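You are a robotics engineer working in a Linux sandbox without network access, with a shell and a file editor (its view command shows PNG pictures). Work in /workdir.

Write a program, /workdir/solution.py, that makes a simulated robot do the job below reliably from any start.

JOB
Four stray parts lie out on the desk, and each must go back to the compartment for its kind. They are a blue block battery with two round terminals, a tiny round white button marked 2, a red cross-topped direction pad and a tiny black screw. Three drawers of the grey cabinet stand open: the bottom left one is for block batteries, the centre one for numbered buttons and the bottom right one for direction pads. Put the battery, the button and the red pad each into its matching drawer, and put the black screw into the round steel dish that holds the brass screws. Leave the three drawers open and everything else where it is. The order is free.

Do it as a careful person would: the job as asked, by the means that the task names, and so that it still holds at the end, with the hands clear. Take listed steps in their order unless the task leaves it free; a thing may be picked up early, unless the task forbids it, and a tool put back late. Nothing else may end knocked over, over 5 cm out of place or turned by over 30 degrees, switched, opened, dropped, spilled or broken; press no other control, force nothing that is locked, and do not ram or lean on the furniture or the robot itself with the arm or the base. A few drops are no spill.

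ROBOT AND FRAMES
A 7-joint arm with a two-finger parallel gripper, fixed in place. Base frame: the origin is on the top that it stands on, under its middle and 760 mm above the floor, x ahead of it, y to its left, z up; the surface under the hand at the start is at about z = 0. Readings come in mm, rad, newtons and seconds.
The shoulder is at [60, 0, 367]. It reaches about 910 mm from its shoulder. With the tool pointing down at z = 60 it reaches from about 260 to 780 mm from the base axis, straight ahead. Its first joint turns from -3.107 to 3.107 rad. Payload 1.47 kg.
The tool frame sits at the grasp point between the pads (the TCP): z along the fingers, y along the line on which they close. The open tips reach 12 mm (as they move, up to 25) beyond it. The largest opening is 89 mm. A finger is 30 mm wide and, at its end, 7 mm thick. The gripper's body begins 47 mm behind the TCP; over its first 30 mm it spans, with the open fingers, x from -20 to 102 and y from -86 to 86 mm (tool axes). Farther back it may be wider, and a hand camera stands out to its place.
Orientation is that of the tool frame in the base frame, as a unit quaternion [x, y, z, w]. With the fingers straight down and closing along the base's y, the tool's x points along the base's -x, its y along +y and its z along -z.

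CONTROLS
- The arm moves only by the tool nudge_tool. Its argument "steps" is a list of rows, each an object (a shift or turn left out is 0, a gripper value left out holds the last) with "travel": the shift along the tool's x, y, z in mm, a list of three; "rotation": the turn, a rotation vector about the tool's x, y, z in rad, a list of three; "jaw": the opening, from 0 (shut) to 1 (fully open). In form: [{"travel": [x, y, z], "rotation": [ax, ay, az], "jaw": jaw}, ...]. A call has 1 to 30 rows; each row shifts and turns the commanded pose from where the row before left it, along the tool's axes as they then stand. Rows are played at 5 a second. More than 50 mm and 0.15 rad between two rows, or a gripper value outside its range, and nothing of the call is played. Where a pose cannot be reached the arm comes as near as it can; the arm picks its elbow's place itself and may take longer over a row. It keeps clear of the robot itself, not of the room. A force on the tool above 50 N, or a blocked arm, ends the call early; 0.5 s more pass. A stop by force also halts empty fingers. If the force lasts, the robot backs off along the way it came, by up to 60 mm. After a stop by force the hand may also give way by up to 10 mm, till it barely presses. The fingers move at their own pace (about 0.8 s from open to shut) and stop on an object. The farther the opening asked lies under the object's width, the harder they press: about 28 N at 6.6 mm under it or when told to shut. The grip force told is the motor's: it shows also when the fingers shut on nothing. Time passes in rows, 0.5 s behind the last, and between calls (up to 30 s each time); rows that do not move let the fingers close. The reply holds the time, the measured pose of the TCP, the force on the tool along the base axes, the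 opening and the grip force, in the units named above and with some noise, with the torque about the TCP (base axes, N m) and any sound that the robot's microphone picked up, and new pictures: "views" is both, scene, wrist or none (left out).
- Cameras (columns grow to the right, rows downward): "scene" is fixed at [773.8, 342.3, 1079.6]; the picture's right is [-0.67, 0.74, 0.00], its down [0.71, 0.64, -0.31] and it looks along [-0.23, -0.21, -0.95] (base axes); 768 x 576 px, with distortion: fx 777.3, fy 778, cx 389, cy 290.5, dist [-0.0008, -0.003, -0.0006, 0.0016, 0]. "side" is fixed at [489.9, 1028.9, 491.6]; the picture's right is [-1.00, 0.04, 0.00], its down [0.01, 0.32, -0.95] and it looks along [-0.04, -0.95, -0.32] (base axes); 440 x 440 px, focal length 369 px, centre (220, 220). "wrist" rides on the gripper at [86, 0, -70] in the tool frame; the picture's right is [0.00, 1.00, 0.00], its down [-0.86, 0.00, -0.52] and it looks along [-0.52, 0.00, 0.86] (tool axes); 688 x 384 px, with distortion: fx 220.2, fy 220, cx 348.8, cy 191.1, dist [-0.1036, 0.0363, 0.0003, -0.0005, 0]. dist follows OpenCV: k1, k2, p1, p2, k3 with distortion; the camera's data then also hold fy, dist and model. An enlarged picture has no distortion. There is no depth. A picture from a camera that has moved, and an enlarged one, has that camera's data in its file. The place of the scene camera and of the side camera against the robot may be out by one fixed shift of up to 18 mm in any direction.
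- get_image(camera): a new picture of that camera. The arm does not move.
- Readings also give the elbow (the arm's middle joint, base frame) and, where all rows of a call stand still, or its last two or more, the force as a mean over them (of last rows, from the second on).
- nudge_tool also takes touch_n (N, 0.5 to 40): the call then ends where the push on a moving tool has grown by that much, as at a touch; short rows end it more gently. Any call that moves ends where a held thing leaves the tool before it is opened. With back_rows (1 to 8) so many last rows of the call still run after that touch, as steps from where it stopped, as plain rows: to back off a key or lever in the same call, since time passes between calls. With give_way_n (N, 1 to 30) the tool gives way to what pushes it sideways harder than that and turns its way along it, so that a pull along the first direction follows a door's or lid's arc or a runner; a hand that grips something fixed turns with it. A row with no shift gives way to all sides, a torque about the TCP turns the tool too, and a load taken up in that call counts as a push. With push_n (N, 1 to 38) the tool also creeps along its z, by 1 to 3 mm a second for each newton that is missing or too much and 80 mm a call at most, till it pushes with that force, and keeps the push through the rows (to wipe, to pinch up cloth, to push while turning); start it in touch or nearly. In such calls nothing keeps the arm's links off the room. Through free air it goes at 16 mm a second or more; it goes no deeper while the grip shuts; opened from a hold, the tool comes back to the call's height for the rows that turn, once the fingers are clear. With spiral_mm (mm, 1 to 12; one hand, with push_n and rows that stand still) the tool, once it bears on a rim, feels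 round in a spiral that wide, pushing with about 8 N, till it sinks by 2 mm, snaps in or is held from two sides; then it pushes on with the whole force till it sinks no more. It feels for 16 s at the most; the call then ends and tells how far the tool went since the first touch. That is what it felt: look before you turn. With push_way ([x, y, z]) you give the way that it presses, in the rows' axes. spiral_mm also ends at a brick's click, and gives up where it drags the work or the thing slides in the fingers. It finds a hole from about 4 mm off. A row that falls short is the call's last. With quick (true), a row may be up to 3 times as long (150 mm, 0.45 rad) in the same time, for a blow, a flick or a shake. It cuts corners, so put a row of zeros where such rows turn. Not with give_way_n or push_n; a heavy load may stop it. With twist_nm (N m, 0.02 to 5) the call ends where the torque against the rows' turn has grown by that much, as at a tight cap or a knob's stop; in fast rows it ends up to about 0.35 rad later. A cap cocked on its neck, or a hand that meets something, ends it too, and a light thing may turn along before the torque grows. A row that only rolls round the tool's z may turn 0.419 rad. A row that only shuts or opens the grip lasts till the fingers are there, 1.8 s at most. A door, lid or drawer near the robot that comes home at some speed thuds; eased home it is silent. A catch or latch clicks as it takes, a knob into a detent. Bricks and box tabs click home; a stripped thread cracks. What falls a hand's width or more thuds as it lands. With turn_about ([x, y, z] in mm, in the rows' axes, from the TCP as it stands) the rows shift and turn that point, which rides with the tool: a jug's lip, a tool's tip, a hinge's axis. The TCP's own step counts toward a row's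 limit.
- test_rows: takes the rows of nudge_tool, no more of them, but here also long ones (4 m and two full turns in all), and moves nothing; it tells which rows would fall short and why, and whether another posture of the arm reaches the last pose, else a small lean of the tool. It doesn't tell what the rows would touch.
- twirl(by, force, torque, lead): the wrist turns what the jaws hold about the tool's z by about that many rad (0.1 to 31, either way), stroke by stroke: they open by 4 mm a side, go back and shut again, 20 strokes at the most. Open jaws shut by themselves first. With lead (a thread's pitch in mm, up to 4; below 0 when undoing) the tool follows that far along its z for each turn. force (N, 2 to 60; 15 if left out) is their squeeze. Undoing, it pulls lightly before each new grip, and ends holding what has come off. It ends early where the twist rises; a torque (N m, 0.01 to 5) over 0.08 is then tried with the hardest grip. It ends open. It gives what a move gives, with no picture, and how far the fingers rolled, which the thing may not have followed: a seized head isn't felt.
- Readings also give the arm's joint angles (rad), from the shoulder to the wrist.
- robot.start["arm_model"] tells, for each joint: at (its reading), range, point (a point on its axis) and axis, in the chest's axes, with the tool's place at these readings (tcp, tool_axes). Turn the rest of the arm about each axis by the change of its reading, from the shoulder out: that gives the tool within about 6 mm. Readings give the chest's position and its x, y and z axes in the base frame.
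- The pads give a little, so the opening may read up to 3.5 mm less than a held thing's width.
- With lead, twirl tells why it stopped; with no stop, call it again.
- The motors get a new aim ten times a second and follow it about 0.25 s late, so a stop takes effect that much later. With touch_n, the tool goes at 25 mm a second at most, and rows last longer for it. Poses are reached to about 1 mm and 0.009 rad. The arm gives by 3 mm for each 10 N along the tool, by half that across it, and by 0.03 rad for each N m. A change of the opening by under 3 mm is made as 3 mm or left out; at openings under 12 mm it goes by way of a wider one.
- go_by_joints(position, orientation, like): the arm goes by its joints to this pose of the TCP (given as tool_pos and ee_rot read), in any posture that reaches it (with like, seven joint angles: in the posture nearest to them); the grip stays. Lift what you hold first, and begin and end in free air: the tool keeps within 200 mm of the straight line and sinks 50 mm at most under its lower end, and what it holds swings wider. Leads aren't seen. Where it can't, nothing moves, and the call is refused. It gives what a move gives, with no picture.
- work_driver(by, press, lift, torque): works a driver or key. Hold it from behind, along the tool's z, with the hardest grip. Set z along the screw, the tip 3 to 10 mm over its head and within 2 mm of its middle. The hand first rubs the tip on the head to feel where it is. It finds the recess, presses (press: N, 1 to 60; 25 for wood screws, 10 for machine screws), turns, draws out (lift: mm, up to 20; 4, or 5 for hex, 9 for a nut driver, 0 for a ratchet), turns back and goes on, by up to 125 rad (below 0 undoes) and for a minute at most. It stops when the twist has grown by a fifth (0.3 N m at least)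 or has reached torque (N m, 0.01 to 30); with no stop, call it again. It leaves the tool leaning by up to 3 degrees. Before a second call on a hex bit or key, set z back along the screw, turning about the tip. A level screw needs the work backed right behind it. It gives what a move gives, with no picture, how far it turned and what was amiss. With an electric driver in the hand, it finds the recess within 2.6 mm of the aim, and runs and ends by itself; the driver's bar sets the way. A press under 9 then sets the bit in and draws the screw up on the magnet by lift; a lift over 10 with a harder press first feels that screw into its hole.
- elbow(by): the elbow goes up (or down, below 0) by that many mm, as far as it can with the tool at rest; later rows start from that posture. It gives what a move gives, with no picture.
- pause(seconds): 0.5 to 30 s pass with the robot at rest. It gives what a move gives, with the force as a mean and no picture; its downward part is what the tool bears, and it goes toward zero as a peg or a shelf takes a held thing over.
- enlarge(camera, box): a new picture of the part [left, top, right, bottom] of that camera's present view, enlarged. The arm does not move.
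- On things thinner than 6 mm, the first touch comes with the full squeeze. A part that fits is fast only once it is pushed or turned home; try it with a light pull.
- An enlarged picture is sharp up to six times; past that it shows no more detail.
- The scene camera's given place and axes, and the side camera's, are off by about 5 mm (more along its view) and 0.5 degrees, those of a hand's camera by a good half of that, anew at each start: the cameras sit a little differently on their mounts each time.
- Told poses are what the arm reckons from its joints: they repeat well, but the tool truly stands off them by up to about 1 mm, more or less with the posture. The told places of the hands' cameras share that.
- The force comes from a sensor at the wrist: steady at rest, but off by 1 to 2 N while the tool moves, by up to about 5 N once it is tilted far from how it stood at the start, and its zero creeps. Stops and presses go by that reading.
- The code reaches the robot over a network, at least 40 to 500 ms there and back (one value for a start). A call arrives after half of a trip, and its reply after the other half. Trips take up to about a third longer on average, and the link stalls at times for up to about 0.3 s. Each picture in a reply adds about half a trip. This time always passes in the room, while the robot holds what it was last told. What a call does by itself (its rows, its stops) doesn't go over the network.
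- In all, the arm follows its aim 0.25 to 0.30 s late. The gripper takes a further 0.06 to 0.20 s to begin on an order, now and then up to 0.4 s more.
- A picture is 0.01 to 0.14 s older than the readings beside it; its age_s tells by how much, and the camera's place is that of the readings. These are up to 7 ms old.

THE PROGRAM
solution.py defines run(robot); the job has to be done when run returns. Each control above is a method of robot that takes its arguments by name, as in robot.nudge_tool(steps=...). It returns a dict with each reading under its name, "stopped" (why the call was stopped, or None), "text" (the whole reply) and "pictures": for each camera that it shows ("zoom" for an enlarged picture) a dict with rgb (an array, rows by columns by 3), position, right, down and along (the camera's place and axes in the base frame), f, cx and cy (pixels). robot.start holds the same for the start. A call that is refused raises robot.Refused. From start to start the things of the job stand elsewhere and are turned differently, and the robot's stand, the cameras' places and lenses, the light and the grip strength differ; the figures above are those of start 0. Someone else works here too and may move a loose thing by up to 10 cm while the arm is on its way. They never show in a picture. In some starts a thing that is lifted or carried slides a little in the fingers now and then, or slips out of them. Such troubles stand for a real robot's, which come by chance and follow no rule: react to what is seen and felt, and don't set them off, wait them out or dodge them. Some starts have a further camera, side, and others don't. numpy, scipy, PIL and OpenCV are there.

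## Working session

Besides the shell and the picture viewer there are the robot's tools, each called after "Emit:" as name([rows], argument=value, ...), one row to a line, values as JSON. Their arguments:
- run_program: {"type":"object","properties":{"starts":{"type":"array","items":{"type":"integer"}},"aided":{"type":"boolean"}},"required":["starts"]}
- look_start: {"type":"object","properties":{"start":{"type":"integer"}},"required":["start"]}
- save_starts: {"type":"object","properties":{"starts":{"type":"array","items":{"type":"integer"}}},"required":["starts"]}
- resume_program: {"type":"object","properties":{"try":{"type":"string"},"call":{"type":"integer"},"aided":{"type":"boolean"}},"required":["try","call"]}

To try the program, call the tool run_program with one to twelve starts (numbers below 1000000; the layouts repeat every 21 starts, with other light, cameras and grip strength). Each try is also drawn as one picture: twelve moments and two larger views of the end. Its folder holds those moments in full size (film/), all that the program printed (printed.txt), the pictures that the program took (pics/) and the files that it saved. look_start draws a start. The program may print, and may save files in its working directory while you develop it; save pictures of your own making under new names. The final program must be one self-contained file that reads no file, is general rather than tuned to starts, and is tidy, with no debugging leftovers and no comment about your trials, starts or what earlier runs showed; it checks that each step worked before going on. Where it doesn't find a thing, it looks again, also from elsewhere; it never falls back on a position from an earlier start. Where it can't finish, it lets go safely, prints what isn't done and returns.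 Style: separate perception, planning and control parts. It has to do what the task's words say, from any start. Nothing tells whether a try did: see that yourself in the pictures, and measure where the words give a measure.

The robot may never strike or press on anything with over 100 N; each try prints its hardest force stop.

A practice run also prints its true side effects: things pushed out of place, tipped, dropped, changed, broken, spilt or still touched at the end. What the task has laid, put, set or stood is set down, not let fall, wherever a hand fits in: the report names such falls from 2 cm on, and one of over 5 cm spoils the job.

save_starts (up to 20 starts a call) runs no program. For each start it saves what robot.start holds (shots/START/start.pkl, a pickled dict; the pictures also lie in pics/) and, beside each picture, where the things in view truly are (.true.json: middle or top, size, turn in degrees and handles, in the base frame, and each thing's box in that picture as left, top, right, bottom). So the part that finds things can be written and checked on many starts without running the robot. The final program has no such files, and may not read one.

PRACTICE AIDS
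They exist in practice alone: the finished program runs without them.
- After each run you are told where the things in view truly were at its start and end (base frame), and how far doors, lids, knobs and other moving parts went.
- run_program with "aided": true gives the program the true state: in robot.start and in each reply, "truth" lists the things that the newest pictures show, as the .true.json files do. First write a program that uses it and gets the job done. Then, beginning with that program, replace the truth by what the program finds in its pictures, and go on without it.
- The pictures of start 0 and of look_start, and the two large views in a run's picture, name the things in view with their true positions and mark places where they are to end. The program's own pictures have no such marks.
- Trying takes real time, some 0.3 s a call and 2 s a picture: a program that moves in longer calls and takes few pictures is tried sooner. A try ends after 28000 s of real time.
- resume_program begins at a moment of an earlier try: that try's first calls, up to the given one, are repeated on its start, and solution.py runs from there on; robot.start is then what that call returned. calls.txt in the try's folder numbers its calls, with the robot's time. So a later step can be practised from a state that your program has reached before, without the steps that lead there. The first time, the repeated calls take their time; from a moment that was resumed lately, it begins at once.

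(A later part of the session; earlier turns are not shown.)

```bash
cd /workdir && cat build.sh && cat src/a_models.py
```

```text
#!/bin/bash
cd /workdir
if [ "$1" = final ]; then python3 -c "
print('\n\n\n'.join(open('src/'+f).read().strip('\n') for f in ('a_models.py','b_perception.py','c_planning.py','d_control.py','e_job.py')))" > solution.py
else cat src/[a-e]_*.py src/z_debug.py > solution.py; fi
python3 -c "import ast;ast.parse(open('solution.py').read())"; wc -l solution.py
"""Put four stray parts back: battery, button and direction pad into their drawers, screw into the dish.

Sections: models (shapes of the hand, the cabinet and the parts), perception (pictures to poses),
planning (poses to collision-free motions), control (motions to robot calls) and the job itself.
Lengths are in mm and angles in rad, in the base frame unless a name says otherwise.

A "stance" is a tool pose as six numbers: x, y, z, azimuth of the tool's x, roll of the closing line
out of the level, and tilt about the closing line (roll = tilt = 0: fingers straight down).
"""
from dataclasses import dataclass, replace
from functools import lru_cache
from itertools import islice, product

import cv2
import numpy as np
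from scipy.ndimage import map_coordinates
from scipy.optimize import least_squares, minimize
from scipy.spatial.transform import Rotation

# ======================================================================================================
# Models
# ======================================================================================================

UP = np.array([0.0, 0.0, 1.0])
CORNER_SIGNS = np.array(list(product((-1.0, 1.0), repeat=3)))

MAX_OPENING = 88.9
# The edges of a finger that the hand's camera sees against the desk, as (x, out from the pad, on from the tip).
FINGER_OUTLINE = [[(16, 8.6, -9), (16, 8.6, -1.5)], [(16.9, 7, 0.5), (16.9, 2.5, 0.5)],
                  [(12, 0, -0.4), (-8, 0, -0.4)], [(-11.6, 0, -6), (-11.6, 0, -34)]]
DRAWER_PITCH, ROW_PITCH = 116.0, 77.0
DRAWER_HALF, DRAWER_WALL = 54.0, 3.0
DRAWER_FRONT, CABINET_FRONT = 75.0, -45.0
DRAWER_BOTTOM, DRAWER_FLOOR, DRAWER_RIM = 8.0, 12.0, 74.0
HANDLE_HALF, HANDLE_DEPTH, HANDLE_HEIGHT = 32.5, 16.0, 47.0
LABEL_HEIGHT = 26.0
CABINET_HALF, CABINET_TOP = 181.0, 238.0
DISH_RADIUS, DISH_RIM, DISH_FLOOR, DISH_FLOOR_RADIUS = 49.5, 24.0, 14.5, 36.0
STAND = np.array([[[-280.0, -228.0, 68.0], [147.0, 228.0, 102.0]],
                  [[-25.0, -85.0, 0.0], [135.0, 85.0, 440.0]]])

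# (column, row) of each part's drawer; columns count to the right as one faces the cabinet.
DRAWER_OF = {"battery": (-1, 0), "button": (0, 1), "pad": (1, 0)}
CENTRE_DRAWER = DRAWER_OF["button"]
# Length, width and height of each part as it normally rests; the battery's is without its terminals.
PART_SIZE = {"battery": (26.0, 17.5, 45.0), "button": (10.0, 10.0, 10.0),
             "pad": (25.0, 25.0, 8.0), "screw": (7.5, 4.0, 4.0)}
# How far over the desk the fingertips stay when they take a part; the button's flange passes under them.
TIP_HEIGHT = {"battery": 2.0, "button": 2.5, "pad": 1.0, "screw": 0.0}


class Trouble(Exception):
    """A step did not work; the message says what was noticed."""


class Dropped(Trouble):
    """The held part has left the fingers."""


def unit(vector):
    return vector / np.maximum(np.linalg.norm(vector, axis=-1, keepdims=True), 1e-9)


def wrap(angle):
    return (angle + np.pi) % (2 * np.pi) - np.pi


def heading(azimuth):
    return np.stack([np.cos(azimuth), np.sin(azimuth), np.zeros_like(azimuth)], axis=-1)


def yaw_matrix(yaw):
    return Rotation.from_rotvec([0.0, 0.0, yaw]).as_matrix()


def attitude(stance):
    """Rotation matrices of one or many stances."""
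    return Rotation.from_euler("ZXY", stance[..., 3:] + [0.0, np.pi, 0.0]).as_matrix()


def to_stance(position, axes):
    return np.r_[position, np.arctan2(axes[0, 1], -axes[1, 1]), -np.arcsin(np.clip(axes[2, 1], -1, 1)),
                 np.arctan2(axes[2, 0], -axes[2, 2])]


def shifted(stance, shift):
    moved = np.array(stance, float)
    moved[..., :3] += shift
    return moved


def box(x, y, z):
    """An axis-aligned box as [lowest corner, highest corner]."""
    return np.sort(np.array([x, y, z], float).T, axis=0)


def box_corners(boxes):
    return boxes.mean(-2)[..., None, :] + CORNER_SIGNS * np.diff(boxes, axis=-2) / 2


def box_edge_points(boxes, spacing):
    points = []
    for corners in box_corners(boxes):
        for i, bit in product(range(8), (1, 2, 4)):
            if not i & bit:
                count = int(np.linalg.norm(corners[i + bit] - corners[i]) / spacing) + 2
                points.append(np.linspace(corners[i], corners[i + bit], count))
    return np.unique(np.concatenate(points).round(1), axis=0)


def fingertip(opening):
    """How far the fingertips reach beyond the TCP: they swing on a 55 mm linkage."""
    return np.sqrt(55.0 ** 2 - (opening / 2 - 9.0) ** 2) - 29.9


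def hand_boxes(opening):
    """The hand in the tool frame: fingertips, fingers, linkage, body, camera and wrist."""
    half, tip = opening / 2, fingertip(opening)
    finger = [(15.5, half, half + 7.5, 11, 0), (16, half, half + 15, 44, 11), (15, half - 2, half + 22, 54, 44),
              (15, half - 4, half + 31, 72, 54), (7.5, half + 20, half + 40, 80, 62),
              (7.5, 40, min(half + 52, 86), 95, 69)]
    boxes = [box((-x, x), (side * y0, side * y1), (tip - back, tip - front))
             for x, y0, y1, back, front in finger for side in (-1, 1)]
    boxes += [box((-23, 29), (-52, 52), (-75, -45)), box((-31, 34), (-52, 52), (-110, -75)),
              box((-39, 39), (-50, 50), (-150, -110)), box((-58, -30), (-22, 22), (-123, -82)),
              box((73, 111), (-16, 16), (-104, -67)), box((34, 75), (-6, 6), (-131, -94)),
              box((-42, 42), (-42, 42), (-295, -150))]
    return np.array(boxes)


@dataclass
class Lens:
    """Place and axes (right, down, along) of the hand's camera in the tool frame."""
    position: np.ndarray
    axes: np.ndarray


@dataclass
class Part:
    """A loose part resting on a level surface; its length lies along yaw."""
    kind: str
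    centre: np.ndarray
    yaw: float
    size: tuple
    quality: float = 1.0

    @property
    def floor(self):
        return self.centre[2] - self.size[2] / 2

    @property
    def is_round(self):
        return self.size[0] == self.size[1]

    @property
    def radius(self):
        return self.size[0] / 2 if self.is_round else np.hypot(*self.size[:2]) / 2

    def corners(self):
        return self.centre + (CORNER_SIGNS * self.size / 2) @ yaw_matrix(self.yaw).T


@dataclass
class Cabinet:
    """The drawer cabinet. Its frame lies on the desk under the open centre drawer, x out of the front."""
    origin: np.ndarray
    yaw: float
    pushed_in: float = 0.0

    @property
    def axes(self):
        return yaw_matrix(self.yaw)

    @property
    def outward(self):
        return heading(self.yaw)

    def to_base(self, local):
        return np.asarray(local, float) @ self.axes.T + self.origin

    def to_local(self, point):
        return (np.asarray(point, float) - self.origin) @ self.axes

    def front(self, drawer):
        if drawer not in DRAWER_OF.values():
            return CABINET_FRONT
        return DRAWER_FRONT - (self.pushed_in if drawer == CENTRE_DRAWER else 0.0)

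    def inside(self, drawer):
        """The part of an open drawer's inside that stands out of the cabinet, in the cabinet's frame."""
        y, z, half = drawer[0] * DRAWER_PITCH, drawer[1] * ROW_PITCH, DRAWER_HALF - DRAWER_WALL
        return box((CABINET_FRONT, self.front(drawer) - DRAWER_WALL), (y - half, y + half),
                   (z + DRAWER_FLOOR, z + DRAWER_RIM))

    def boxes(self, hollow=None, handles=True):
        """Solid boxes in the cabinet's frame; the drawer `hollow` is given by its three walls instead."""
        boxes = [box((-215, CABINET_FRONT), (-CABINET_HALF, CABINET_HALF), (0, CABINET_TOP))]
        for drawer in product((-1, 0, 1), (0, 1, 2)):
            y, z, front = drawer[0] * DRAWER_PITCH, drawer[1] * ROW_PITCH, self.front(drawer)
            width, height = (y - DRAWER_HALF, y + DRAWER_HALF), (z + DRAWER_BOTTOM, z + DRAWER_RIM)
            if handles or drawer != CENTRE_DRAWER:
                boxes.append(box((front, front + HANDLE_DEPTH), (y - HANDLE_HALF, y + HANDLE_HALF),
                                 (z + HANDLE_HEIGHT - 7, z + HANDLE_HEIGHT + 6)))
            if drawer == hollow:
                boxes.append(box((front - DRAWER_WALL, front), width, height))
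                boxes += [box((CABINET_FRONT, front), (edge, edge - side * DRAWER_WALL), height)
                          for side, edge in zip((-1, 1), width)]
            elif drawer in DRAWER_OF.values():
                boxes.append(box((CABINET_FRONT, front), width, height))
        return np.array(boxes)

    @staticmethod
    def keep_out():
        """Room left to the wall with what stands along it, and to the shelf over the cabinet."""
        return np.array([box((-900, -90), (-2000, 2000), (0, 1500)), box((-900, 15), (-2000, 2000), (560, 1500))])


class ArmModel:
    """The arm's reach, from the joint axes that the robot reports."""

    def __init__(self, start):
        model = start["arm_model"]
        chest, chest_axes = np.array(start["chest position"]), np.array(start["chest axes"])
        _, self.shoulder, _, elbow, _, wrist, _ = np.array(model["point"]) @ chest_axes + chest
        self.span = np.linalg.norm(elbow - self.shoulder) + np.linalg.norm(wrist - elbow)
        to_wrist = np.array(model["tool_axes"]) @ np.subtract(model["point"][5], model["tcp"])
        self.wrist_back, self.wrist_aside = -to_wrist[2], np.hypot(*to_wrist[:2])

    def wrist(self, stances):
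        """Where the wrist joint would be, and how far the last joint would be turned from its middle."""
        axes = attitude(stances)
        along = axes[..., 2]
        behind = stances[..., :3] - self.wrist_back * along
        inward = self.shoulder - behind
        aside = unit(inward - along * (inward * along).sum(-1, keepdims=True))
        return behind + self.wrist_aside * aside, np.arccos(np.clip(-(aside * axes[..., 0]).sum(-1), -1, 1))

    def slack(self, stances):
        """How far stances lie within the arm's reach, roughly in mm; below zero outside of it."""
        wrist, twist = self.wrist(stances)
        distance = np.linalg.norm(wrist - self.shoulder, axis=-1)
        return np.min([self.span - 4 - distance, distance - 150, 100 * (2.8 - twist)], axis=0)
```

```bash
cd /workdir && cat src/b_perception.py
```

```text
# ======================================================================================================
# Perception
# ======================================================================================================

class View:
    """A picture with its camera. For the hand's camera, `tool` is the TCP, its axes and the opening."""

    def __init__(self, picture, tool=None, mount_error=np.zeros(3)):
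        self.rgb = picture["rgb"]
        self.axes = np.array([picture["right"], picture["down"], picture["along"]], float).T
        self.told_position = np.array(picture["position"], float)
        self.focal = np.array([picture["f"], picture.get("fy") or picture["f"]], float)
        self.centre = np.array([picture["cx"], picture["cy"]], float)
        self.distortion = picture.get("dist")
        self.tool = tool
        self.mount_error = mount_error

    @property
    def position(self):
        return self.told_position + (0.0 if self.tool is None else self.tool[1] @ self.mount_error)

    @property
    def size(self):
        return np.array(self.rgb.shape[1::-1])

    def project(self, points):
        """Pixels of points; those behind or far beside the camera come out far outside the picture."""
        local = (np.asarray(points, float) - self.position) @ self.axes
        flat = local[..., :2] / np.maximum(local[..., 2:], 1e-3)
        square = np.minimum((flat ** 2).sum(-1, keepdims=True), 9.0)
        if self.distortion is not None:
            flat = flat * (1 + self.distortion[0] * square + self.distortion[1] * square ** 2)
        return np.where(local[..., 2:] > 1.0, np.clip(flat * self.focal + self.centre, -1e4, 1e4), -1e4)

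    def on_level(self, pixels, height):
        """Where the rays of pixels of an undistorted picture meet a level plane."""
        flat = (np.asarray(pixels, float) - self.centre) / self.focal
        rays = np.concatenate([flat, np.ones_like(flat[..., :1])], axis=-1) @ self.axes.T
        return self.position + rays * (height - self.position[2]) / np.minimum(rays[..., 2:], -1e-3)

    def mm_per_pixel(self, points):
        return (np.asarray(points) - self.position) @ self.axes[:, 2] / self.focal[0]

    def sample(self, image, points, border=0.0):
        """Values of an image of this view at a grid of points."""
        pixels = self.project(points).astype(np.float32)
        return cv2.remap(image, pixels[..., 0], pixels[..., 1], cv2.INTER_LINEAR, borderValue=(border,) * 3)

    def logs(self, blur=0.8):
        """Logarithms of the three colours: their differences depend little on the amount of light."""
        return np.log(cv2.GaussianBlur(self.rgb.astype(np.float32), (0, 0), blur) + 10)

    def outline(self, corner_sets):
        """Mask of the pixels that convex bodies cover."""
        mask = np.zeros(self.rgb.shape[:2], np.uint8)
        for corners in corner_sets:
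            ahead = corners[(corners - self.position) @ self.axes[:, 2] > 5]
            if len(ahead) >= 3:
                cv2.fillConvexPoly(mask, cv2.convexHull((self.project(ahead) * 8).astype(np.int32)), 1, shift=3)
        return mask > 0

    def hand_mask(self):
        if self.tool is None:
            return np.zeros(self.rgb.shape[:2], bool)
        tcp, axes, opening = self.tool
        boxes = hand_boxes(opening)[:13] + np.array([[-2.0], [2.0]])
        return self.outline(box_corners(boxes) @ axes.T + tcp)

    def sees(self, points, cabinet=None, hollow=None):
        """Which points lie in the picture and are hidden neither by the hand nor by the cabinet."""
        pixels = self.project(points).round().astype(int)
        seen = ((pixels >= 2) & (pixels < self.size - 2)).all(-1)
        pixels = np.clip(pixels, 0, self.size - 1)
        seen &= ~self.hand_mask()[pixels[..., 1], pixels[..., 0]]
        if cabinet is not None:
            seen &= ~sight_blocked(cabinet.to_local(self.position), cabinet.to_local(points),
                                   cabinet.boxes(hollow) + np.array([[0.8], [-0.8]]))
        return seen


def sight_blocked(eyes, points, boxes):
    """Whether the lines from eyes to points pass through any of the axis-aligned boxes."""
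    inverse = 1 / np.where(np.abs(points - eyes) < 1e-6, 1e-6, points - eyes)
    blocked = np.zeros(inverse.shape[:-1], bool)
    for low, high in boxes:
        first, second = (low - eyes) * inverse, (high - eyes) * inverse
        enter, leave = np.minimum(first, second).max(-1), np.maximum(first, second).min(-1)
        blocked |= (enter < leave) & (enter < 1) & (leave > 0)
    return blocked


class Raster:
    """A square grid on a level plane; rows run along y and columns along x."""

    def __init__(self, centre, half_width, cell):
        self.cell = cell
        self.count = int(2 * half_width / cell) + 1
        self.corner = np.asarray(centre, float)[:2] - half_width

    def points(self, height):
        x, y = np.meshgrid(*(start + self.cell * np.arange(self.count) for start in self.corner))
        return np.stack([x, y, np.full_like(x, height)], axis=-1)

    def index(self, points):
        cells = np.clip(((points[..., :2] - self.corner) / self.cell + 0.5).astype(int), 0, self.count - 1)
        return cells[..., 1], cells[..., 0]


def disc(radius):
    size = 2 * max(int(round(radius)), 0) + 1
    return cv2.getStructuringElement(cv2.MORPH_ELLIPSE, (size, size))


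def morph(mask, operation, radius):
    return cv2.morphologyEx(mask.astype(np.uint8), operation, disc(radius)) > 0


def local_background(logs, pixels):
    """Median of a log image over windows about `pixels` wide."""
    shrink = max(pixels / 31, 1.0)
    small = cv2.resize(logs, None, fx=1 / shrink, fy=1 / shrink, interpolation=cv2.INTER_AREA)
    coded = np.clip((small - 2.2) * 72 + 0.5, 0, 255).astype(np.uint8)
    median = cv2.medianBlur(coded, int(pixels / shrink) | 1).astype(np.float32) / 72 + 2.2
    return cv2.resize(median, logs.shape[1::-1], interpolation=cv2.INTER_LINEAR)


def sample_lines(lines, spacing):
    """Points along line segments, with their directions."""
    points, directions = [], []
    for start, end in np.array(lines, float):
        count = max(int(np.linalg.norm(end - start) / spacing), 3)
        points.append(np.linspace(start, end, count))
        directions.append(np.tile(unit(end - start), (count, 1)))
    return np.concatenate(points), np.concatenate(directions)


def fit_edges(views, model, start, spread, reaches, visible):
    """Move a model's edges onto the edges of pictures.

    model(view, parameters) gives points on its edges and their directions, visible(view, points,
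    parameters) tells which of them to use, and `reaches` are the distances searched in successive
    rounds. Returns the parameters and the share of the visible points that found an edge.
    """
    start = np.array(start, float)
    parameters, images = start, [view.logs() for view in views]
    for reach in reaches:
        matches, tried = [], 0
        for view, image in zip(views, images):
            points, directions = model(view, parameters)
            used = np.flatnonzero(visible(view, points, parameters))
            pixels, scale = view.project(points[used]), view.mm_per_pixel(points[used])
            normals = unit(view.project(points[used] + directions[used]) - pixels)[:, ::-1] * [-1, 1]
            offsets = np.linspace(-1, 1, 41) * np.maximum(reach / scale, 2.0)[:, None]
            sides = [pixels[:, None] + (offsets + side)[..., None] * normals[:, None] for side in (-0.8, 0.8)]
            before, after = ([map_coordinates(image[..., c], [s[..., 1], s[..., 0]], order=1, mode="nearest")
                              for c in range(3)] for s in sides)
            step = np.linalg.norm(np.array(after) - before, axis=0)
            best = (step * np.exp(-0.7 * np.linspace(-1, 1, 41) ** 2)).argmax(1)
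            rows = np.arange(len(used))
            found = (step[rows, best] > 0.08) & (best > 1) & (best < 39)
            targets = pixels + offsets[rows, best, None] * normals
            matches.append((view, used[found], targets[found], normals[found] * scale[found, None]))
            tried += len(used)

        def misses(values):
            return np.concatenate([((view.project(model(view, values)[0][used]) - targets) * normals).sum(1)
                                   for view, used, targets, normals in matches])

        parameters = least_squares(lambda values: np.r_[misses(values), (values - start) / spread], parameters,
                                   loss="cauchy", f_scale=reach / 4, x_scale=spread).x
    return parameters, (np.abs(misses(parameters)) < 0.5 * reaches[-1]).sum() / max(tried, 30)


def measure_mount_error(views):
    """Offset of the hand's camera from its told place, in tool axes, from the outline of the fingers."""
    def model(view, error):
        tcp, axes, opening = view.tool
        half, tip, lines = opening / 2, fingertip(opening), []
        for side in (-1, 1):
            lines += [[(x, side * (half + y), tip + z) for x, y, z in line] for line in FINGER_OUTLINE]
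        points, directions = sample_lines(lines, 1.5)
        return (points - error + view.mount_error) @ axes.T + tcp, directions @ axes.T

    def visible(view, points, _):
        return ((view.project(points) > 8) & (view.project(points) < view.size - 8)).all(-1)

    def darkness(error):
        """Contrast between a fringe just outside the outline and one just inside it."""
        total = 0.0
        for view, image in zip(views, images):
            points, directions = model(view, error)
            pixels = view.project(points)
            normals = unit(view.project(points + directions) - pixels)[:, ::-1] * [-1, 1]
            normals *= np.repeat([-1, 1], len(points) // 2)[:, None] * 0.8 / view.mm_per_pixel(points)[:, None]
            outer, inner = (map_coordinates(image, (pixels + side * normals).T[::-1], order=1, mode="nearest")
                            for side in (1, -1))
            total += np.clip(outer - inner, -0.6, 0.6).sum()
        return total

    images = [view.logs(2.0).mean(-1) for view in views]
    coarse = max((np.array(error) for error in product(np.arange(-6, 6.1, 1.5), repeat=3)), key=darkness)
    return fit_edges(views, model, coarse, np.full(3, 3.0), (1.5, 1.0, 0.7), visible)


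def guess_cabinet(views, around=np.zeros(3), half_width=1000.0, cell=4.0, yaws=np.radians(np.arange(0, 360, 3))):
    """The cabinet pose that best explains the yellow drawer labels, and how many labels support it."""
    raster, probe = Raster(around, half_width, cell), Cabinet(np.zeros(3), 0.0)
    rows = []
    for row in range(3):
        grid, evidence = raster.points(LABEL_HEIGHT + row * ROW_PITCH), 0.0
        for view in views:
            red, green, blue = np.moveaxis(view.logs(), -1, 0)
            yellow = view.sample(green - blue - np.abs(red - green), grid)
            yellow = cv2.GaussianBlur(yellow, (0, 0), 4.0 / cell)
            yellow = cv2.morphologyEx(yellow, cv2.MORPH_TOPHAT, np.ones((int(70 / cell),) * 2, np.uint8))
            evidence = np.maximum(evidence, np.tanh(np.maximum(yellow - 0.03, 0) / 0.12))
        rows.append(evidence)
    best = (-np.inf, None)
    for yaw in yaws:
        score = 0.0
        for drawer in product((-1, 0, 1), (0, 1, 2)):
            for aside, weight in ((-17, 0.5), (17, 0.5), (-48, -0.4), (48, -0.4)):
                shift = yaw_matrix(yaw)[:2, :2] @ [probe.front(drawer), drawer[0] * DRAWER_PITCH + aside]
                score = score + weight * np.roll(rows[drawer[1]], -np.round(shift / cell).astype(int), (1, 0))
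        origins = raster.points(0.0)
        score[origins @ heading(yaw) > -150] = -np.inf
        peak = np.unravel_index(score.argmax(), score.shape)
        best = max(best, (score[peak], Cabinet(origins[peak], yaw)), key=lambda item: item[0])
    return best[1], best[0]


def drawer_lines(cabinet, drawer):
    y, z, front = drawer[0] * DRAWER_PITCH, drawer[1] * ROW_PITCH, cabinet.front(drawer)
    lines = [[(front, y - 45, z + height), (front, y + 45, z + height)] for height in (DRAWER_BOTTOM, DRAWER_RIM)]
    for edge in (y - DRAWER_HALF, y + DRAWER_HALF):
        lines.append([(front - 1.5, edge, z + DRAWER_BOTTOM + 5), (front - 1.5, edge, z + DRAWER_RIM - 5)])
        lines.append([(max(front - 100, CABINET_FRONT + 2), edge, z + DRAWER_RIM), (front - 7, edge, z + DRAWER_RIM)])
    lip = front + HANDLE_DEPTH
    return lines + [[(lip, y - 28, z + HANDLE_HEIGHT), (lip, y + 28, z + HANDLE_HEIGHT)]]


def fit_cabinet(views, guess, reaches=(6.0, 4.0, 2.5, 2.0)):
    """Refine a cabinet pose on the edges of its open drawers; also gives the share of edges found."""
    points, directions = sample_lines(sum((drawer_lines(guess, d) for d in DRAWER_OF.values()), []), 5.0)

    def posed(values):
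        return replace(guess, origin=np.r_[values[:2], 0.0], yaw=values[2])

    def model(_, values):
        return posed(values).to_base(points), directions @ posed(values).axes.T

    values, share = fit_edges(views, model, np.r_[guess.origin[:2], guess.yaw], np.array([10, 10, 0.06]), reaches,
                              lambda view, edge, values: view.sees(edge, posed(values)))
    return posed(values), share


def measure_wood(views, cabinet):
    """The desk's colour as log(red / green) and log(green / blue), from the area before the cabinet."""
    grid = Raster(cabinet.to_base([280, 80, 0]), 160, 8.0).points(0.0)
    logs = np.concatenate([view.sample(view.logs(), grid)[view.sees(grid)] for view in views])
    return -np.median(np.diff(logs, axis=1), axis=0)


def wood_mask(view, wood):
    """Pixels with the desk's hue, be they shaded or paled by a sheen."""
    logs = view.logs(1.2)
    tint = -np.diff(logs, axis=-1) - wood
    paler, off_hue = -tint.sum(-1), tint[..., 0] - tint[..., 1]
    light = logs.mean(-1)
    return (paler < 0.22) & (paler > -0.35) & (np.abs(off_hue) < 0.14) & (light > np.median(light) - 1.3)


def part_mask(view, kind, wood, scale):
    """Pixels with the colour of a kind of part; `scale` is mm per pixel."""
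    logs = view.logs(max(0.6, 0.25 / scale))
    if kind == "battery":
        mask = (logs[..., 2] - logs[..., 0] + wood.sum() > 0.8) & (logs[..., 2] - logs[..., 1] + wood[1] > 0.4)
    elif kind == "pad":
        mask = logs[..., 0] - logs[..., 1] - wood[0] > 0.45
    else:
        contrast = logs - local_background(logs, (45 if kind == "button" else 22) / scale)
        if kind == "button":
            mask = (contrast[..., 2] - contrast[..., 0] > 0.14) & (contrast[..., 2] > 0.03)
        else:
            mask = contrast.mean(-1) < np.interp(scale, (0.3, 1.0), (-0.7, -0.35))
        mask = morph(mask, cv2.MORPH_CLOSE, (1.5 if kind == "button" else 0.7) / scale)
    return mask & ~view.hand_mask()


def blobs(mask, smallest, largest):
    """Connected regions of a mask within a range of pixel counts, as (pixels, mask of the region)."""
    count, labels, stats, _ = cv2.connectedComponentsWithStats(mask.astype(np.uint8))
    for label in range(1, count):
        if smallest <= stats[label, cv2.CC_STAT_AREA] <= largest:
            region = labels == label
            yield np.argwhere(region)[:, ::-1], region


def likeness(measured, low, high):
    """1 within a range, falling off outside of it."""
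    return float(np.exp(-(np.log(max(measured, 1e-3) / np.clip(measured, low, high)) / 0.25) ** 2))


def measure_small_part(view, kind, pixels, region, is_wood):
    size = PART_SIZE[kind]
    spots = view.on_level(pixels, size[2] / 2)
    centre, scale = spots.mean(0), float(view.mm_per_pixel(spots.mean(0)))
    variances, directions = np.linalg.eigh(np.cov(spots[:, :2].T) + np.eye(2) * scale ** 2 / 12)
    width, length = np.sqrt(16 * variances)
    widths, lengths = {"button": ((9, 14), (9, 19)), "pad": ((19, 28), (22, 33)),
                       "screw": ((2.2, 4.5 + scale), (6.5 - 2 * scale, 10 + scale))}[kind]
    ring = morph(region, cv2.MORPH_DILATE, 7 / scale) & ~morph(region, cv2.MORPH_DILATE, 3 / scale) & ~view.hand_mask()
    lies_free = np.interp(is_wood[ring].mean() if ring.any() else 0.0, (0.2, 0.7), (0, 1))
    quality = likeness(width, *widths) * likeness(length, *lengths) * lies_free
    return Part(kind, centre, np.arctan2(directions[1, 1], directions[0, 1]), size, quality)


def measure_battery(view, pixels, region, cabinet):
    """Fit the block, standing or lying, to a blue region; the quality is how well the outlines agree."""
    spot = view.on_level(pixels.mean(0), 15.0)
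    scale = float(view.mm_per_pixel(spot))
    step = max(int(0.6 / scale), 1)
    low = np.maximum(pixels.min(0) - int(25 / scale), 0)
    high = np.minimum(pixels.max(0) + int(25 / scale), view.size)
    grid = np.mgrid[low[1]:high[1]:step, low[0]:high[0]:step]
    blue = region[grid[0], grid[1]]
    visible = blue | view.sees(view.on_level(np.moveaxis(grid[::-1], 0, -1), 15.0), cabinet)
    solid = morph(blue, cv2.MORPH_CLOSE, 5 / (scale * step))

    def block(values, size):
        return Part("battery", np.r_[values[:2], size[2] / 2], values[2] / 15, size)

    def covered(part):
        mask = np.zeros(blue.shape, np.uint8)
        corners = (view.project(part.corners()) - low) / step
        return (cv2.fillConvexPoly(mask, cv2.convexHull((corners * 16).astype(np.int32)), 1, shift=4) > 0) & visible

    def mismatch(values, size):
        mask = covered(block(values, size))
        return 1 - (mask & solid).sum() / max((mask | solid).sum(), 1)

    length, width, height = PART_SIZE["battery"]
    fits = []
    for size in ((length, width, height), (height, length, width), (height, width, length)):
        x, y, _ = view.on_level(pixels.mean(0), size[2] / 2)
        starts = sorted((np.array([x, y, 15 * yaw]) for yaw in np.arange(0, np.pi, np.pi / 12)),
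                        key=lambda values: mismatch(values, size))
        for start in starts[:3]:
            options = {"initial_simplex": start + 2.5 * np.eye(4, 3), "xatol": 0.2, "fatol": 0.003}
            fit = minimize(mismatch, start, (size,), method="Nelder-Mead", options=options)
            fits.append((fit.fun, block(fit.x, size)))
    error, part = min(fits, key=lambda fit: fit[0])
    blue_share = blue[covered(part)].mean() if covered(part).any() else 0.0
    return replace(part, quality=float(np.interp(error, (0.17, 0.4), (1, 0)) * np.interp(blue_share, (0.5, 0.68), (0, 1))))


def find_parts(view, kind, wood, cabinet, near=None):
    """Things on the desk that may be a part of this kind, the likeliest first."""
    aim = view.on_level(view.size / 2, 0.0) if near is None else near
    scale = float(view.mm_per_pixel(aim))
    smallest, largest = {"battery": (200, 3000), "button": (35, 330), "pad": (200, 1000), "screw": (4, 70)}[kind]
    is_wood, parts = wood_mask(view, wood), []
    for pixels, region in blobs(part_mask(view, kind, wood, scale), smallest / scale ** 2, largest / scale ** 2):
        spot = view.on_level(pixels.mean(0), PART_SIZE[kind][2] / 3)
        cut_off = (pixels.min(0) < 1).any() or (pixels.max(0) > view.size - 2).any()
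        if cut_off or np.linalg.norm(spot[:2]) > 1000 or not view.sees(spot, cabinet):
            continue
        if kind == "battery":
            parts.append(measure_battery(view, pixels, region, cabinet))
        else:
            parts.append(measure_small_part(view, kind, pixels, region, is_wood))
    return sorted((part for part in parts if part.quality > 0.1), key=lambda part: -part.quality)


def guess_dishes(view, wood, cabinet):
    """Places where a colourless disc of the dish's size lies on the desk, as (quality, centre)."""
    raster = Raster(view.on_level(view.size / 2, 0.0), 500, 2.5)
    grid = raster.points(DISH_RIM)
    seen = view.sees(grid, cabinet) & ~sight_blocked(view.position, grid, STAND[:1] + np.array([[4.0], [-4.0]]))
    tint = -np.diff(view.logs(1.2), axis=-1) - wood
    steel = (tint.sum(-1) < -0.17) & (tint.sum(-1) > -0.6) & (tint[..., 0] > -0.38)
    is_steel = view.sample(steel.astype(np.float32), grid)
    is_wood = view.sample(wood_mask(view, wood).astype(np.float32), grid)
    distance = np.hypot(*np.mgrid[-30:31, -30:31]) * raster.cell

    def share(values, kernel):
        def total(image):
            return cv2.filter2D(image.astype(np.float32), -1, kernel.astype(np.float32))
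        return total(values * seen) / np.maximum(total(seen), 0.45 * kernel.sum())

    score = share(is_steel, distance < DISH_RADIUS) * share(is_wood, (distance > DISH_RADIUS + 3) & (distance < 68))
    peaks = (score > 0.3) & (score == cv2.dilate(score, disc(20)))
    return sorted(zip(score[peaks], grid[peaks]), key=lambda item: -item[0])


def fit_dish(view, guess):
    """Centre of the dish's rim near a guess, or None where no such rim shows."""
    angles = np.linspace(0, 2 * np.pi, 90, endpoint=False)

    def model(_, values):
        return np.r_[values, DISH_RIM] + DISH_RADIUS * heading(angles), heading(angles + np.pi / 2)

    centre, share = fit_edges([view], model, guess[:2], np.full(2, 20.0), (12.0, 8.0, 4.0, 2.5),
                              lambda seen_by, points, _: seen_by.sees(points))
    return np.r_[centre, DISH_RIM] if share > 0.6 else None


def floor_things(view, raster, height, usable):
    """Mask of what lies on a plain floor: whatever differs from its surroundings in light or colour."""
    logs = view.sample(view.logs(1.0), raster.points(height), border=3.0)
    _, nearest = cv2.distanceTransformWithLabels((~usable).astype(np.uint8), cv2.DIST_L2, 3,
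                                                 labelType=cv2.DIST_LABEL_PIXEL)
    filled = logs[usable][nearest - 1] if usable.any() else logs
    contrast = filled - local_background(filled, 45 / raster.cell)
    tint = np.diff(filled, axis=-1)
    coloured = np.linalg.norm(tint - np.median(tint[usable], axis=0), axis=-1) > 0.25
    things = ((np.abs(contrast.mean(-1)) > 0.2) | coloured) & usable
    return morph(morph(things, cv2.MORPH_CLOSE, 2 / raster.cell), cv2.MORPH_OPEN, 1 / raster.cell)


class Clutter:
    """Loose things, given as (top height, footprint mask) and kept as distances from the footprints."""

    def __init__(self, raster, layers):
        self.raster, self.layers = raster, []
        for top, mask in layers:
            outside, inside = (cv2.distanceTransform(side.astype(np.uint8), cv2.DIST_L2, 3) for side in (~mask, mask))
            self.layers.append((top, (np.clip(outside - inside, -200, 200) - 0.5) * raster.cell))

    def gap(self, points):
        cells = self.raster.index(points)
        return np.min([np.maximum(distance[cells], points[..., 2] - top) for top, distance in self.layers], axis=0)


class DeskMap:
    """The room that things on the desk may fill: whatever a picture shows bare desk through is empty."""
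    LEVELS = (2.0, 14.0, 28.0, 50.0, 80.0, 100.0)

    def __init__(self, cabinet, wood):
        self.raster, self.wood = Raster(cabinet.to_base([260, 180, 0]), 640, 3.0), wood
        self.local = cabinet.to_local(self.raster.points(0.0))
        at_cabinet = (self.local[..., 0] < DRAWER_FRONT + HANDLE_DEPTH + 4) & (np.abs(self.local[..., 1]) < CABINET_HALF + 4)
        self.filled = [~at_cabinet for _ in self.LEVELS[1:]]

    def add(self, view):
        bare = morph(wood_mask(view, self.wood) & ~view.hand_mask(), cv2.MORPH_OPEN, 2).astype(np.float32)
        for height, filled in zip(self.LEVELS, self.filled):
            filled &= view.sample(bare, self.raster.points(height)) < 0.9

    def clutter(self, parts=(), without=()):
        """The map as obstacles, with known parts added and with discs, as (centre, radius), left out."""
        grid, layers = self.raster.points(0.0), []

        def around(centre, radius):
            return np.linalg.norm(grid[..., :2] - centre[:2], axis=-1) < radius

        support = ~np.any([np.zeros(grid.shape[:2], bool)] + [around(*spot) for spot in without], axis=0)
        for top, filled in zip(self.LEVELS[1:], self.filled):
            layers.append((top, morph(filled & support, cv2.MORPH_OPEN, 1)))
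            support = morph(layers[-1][1], cv2.MORPH_DILATE, 1)
        layers += [(part.size[2] + 4, around(part.centre, part.radius + 1)) for part in parts]
        return Clutter(self.raster, layers)


@dataclass
class Receptacle:
    """A drawer or the dish: a level floor with what lay on it when it was looked at from `look_stance`."""
    centre: np.ndarray
    yaw: float
    half: np.ndarray
    contents: Clutter
    drawer: tuple
    floor: np.ndarray
    picture: np.ndarray
    look_stance: np.ndarray
    frame: np.ndarray

    def spot(self, local):
        return np.c_[local, np.zeros(len(local))] @ yaw_matrix(self.yaw).T + self.centre


def drawer_receptacle(view, cabinet, kind, look_stance, frame):
    """What lies in a drawer is taken to be as tall as the kind of part that it is for."""
    drawer = DRAWER_OF[kind]
    low, high = cabinet.inside(drawer)
    centre, half = cabinet.to_base(np.r_[(low + high)[:2] / 2, low[2]]), (high - low)[:2] / 2
    raster = Raster(centre, 150, 0.75)
    grid = raster.points(centre[2])
    floor = (np.abs((grid - centre) @ cabinet.axes)[..., :2] < half - 4).all(-1)
    floor[floor] = view.sees(grid[floor], cabinet, drawer)
    floor = morph(floor, cv2.MORPH_ERODE, 3)
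    things = floor_things(view, raster, centre[2], floor)
    contents = Clutter(raster, [(centre[2] + PART_SIZE[kind][2] + (4 if kind == "battery" else 0), things)])
    return Receptacle(centre, cabinet.yaw, half - 10, contents, drawer, floor, view.sample(view.logs(1.0), grid),
                      look_stance, frame)


def dish_receptacle(view, rim_centre, look_stance, frame):
    centre = np.r_[rim_centre[:2], DISH_FLOOR]
    raster = Raster(centre, 120, 0.5)
    grid = raster.points(DISH_FLOOR)
    radius = np.linalg.norm(grid - centre, axis=-1)
    floor = radius < DISH_FLOOR_RADIUS - 2
    screws = floor_things(view, raster, DISH_FLOOR, floor)
    wall = (radius > DISH_FLOOR_RADIUS) & (radius < DISH_RADIUS + 1)
    contents = Clutter(raster, [(DISH_FLOOR + 3, screws), (DISH_RIM, wall)])
    return Receptacle(centre, 0.0, np.full(2, 18.0), contents, None, radius < DISH_FLOOR_RADIUS + 4,
                      view.sample(view.logs(1.0), grid), look_stance, frame)


def newcomer_area(place, view):
    """Area of the largest patch of a receptacle's floor that looks unlike anything near it did before."""
    raster = place.contents.raster
    now, near = view.sample(view.logs(1.0), raster.points(place.centre[2])), disc(1.0 / raster.cell)
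    now = now - np.median((now - place.picture)[place.floor], axis=0)
    change = np.maximum(now - cv2.dilate(place.picture, near), cv2.erode(place.picture, near) - now).max(-1)
    changed = morph((change > 0.12) & place.floor, cv2.MORPH_CLOSE, 1.5 / raster.cell)
    return max((len(pixels) for pixels, _ in blobs(changed, 1, np.inf)), default=0) * raster.cell ** 2
```

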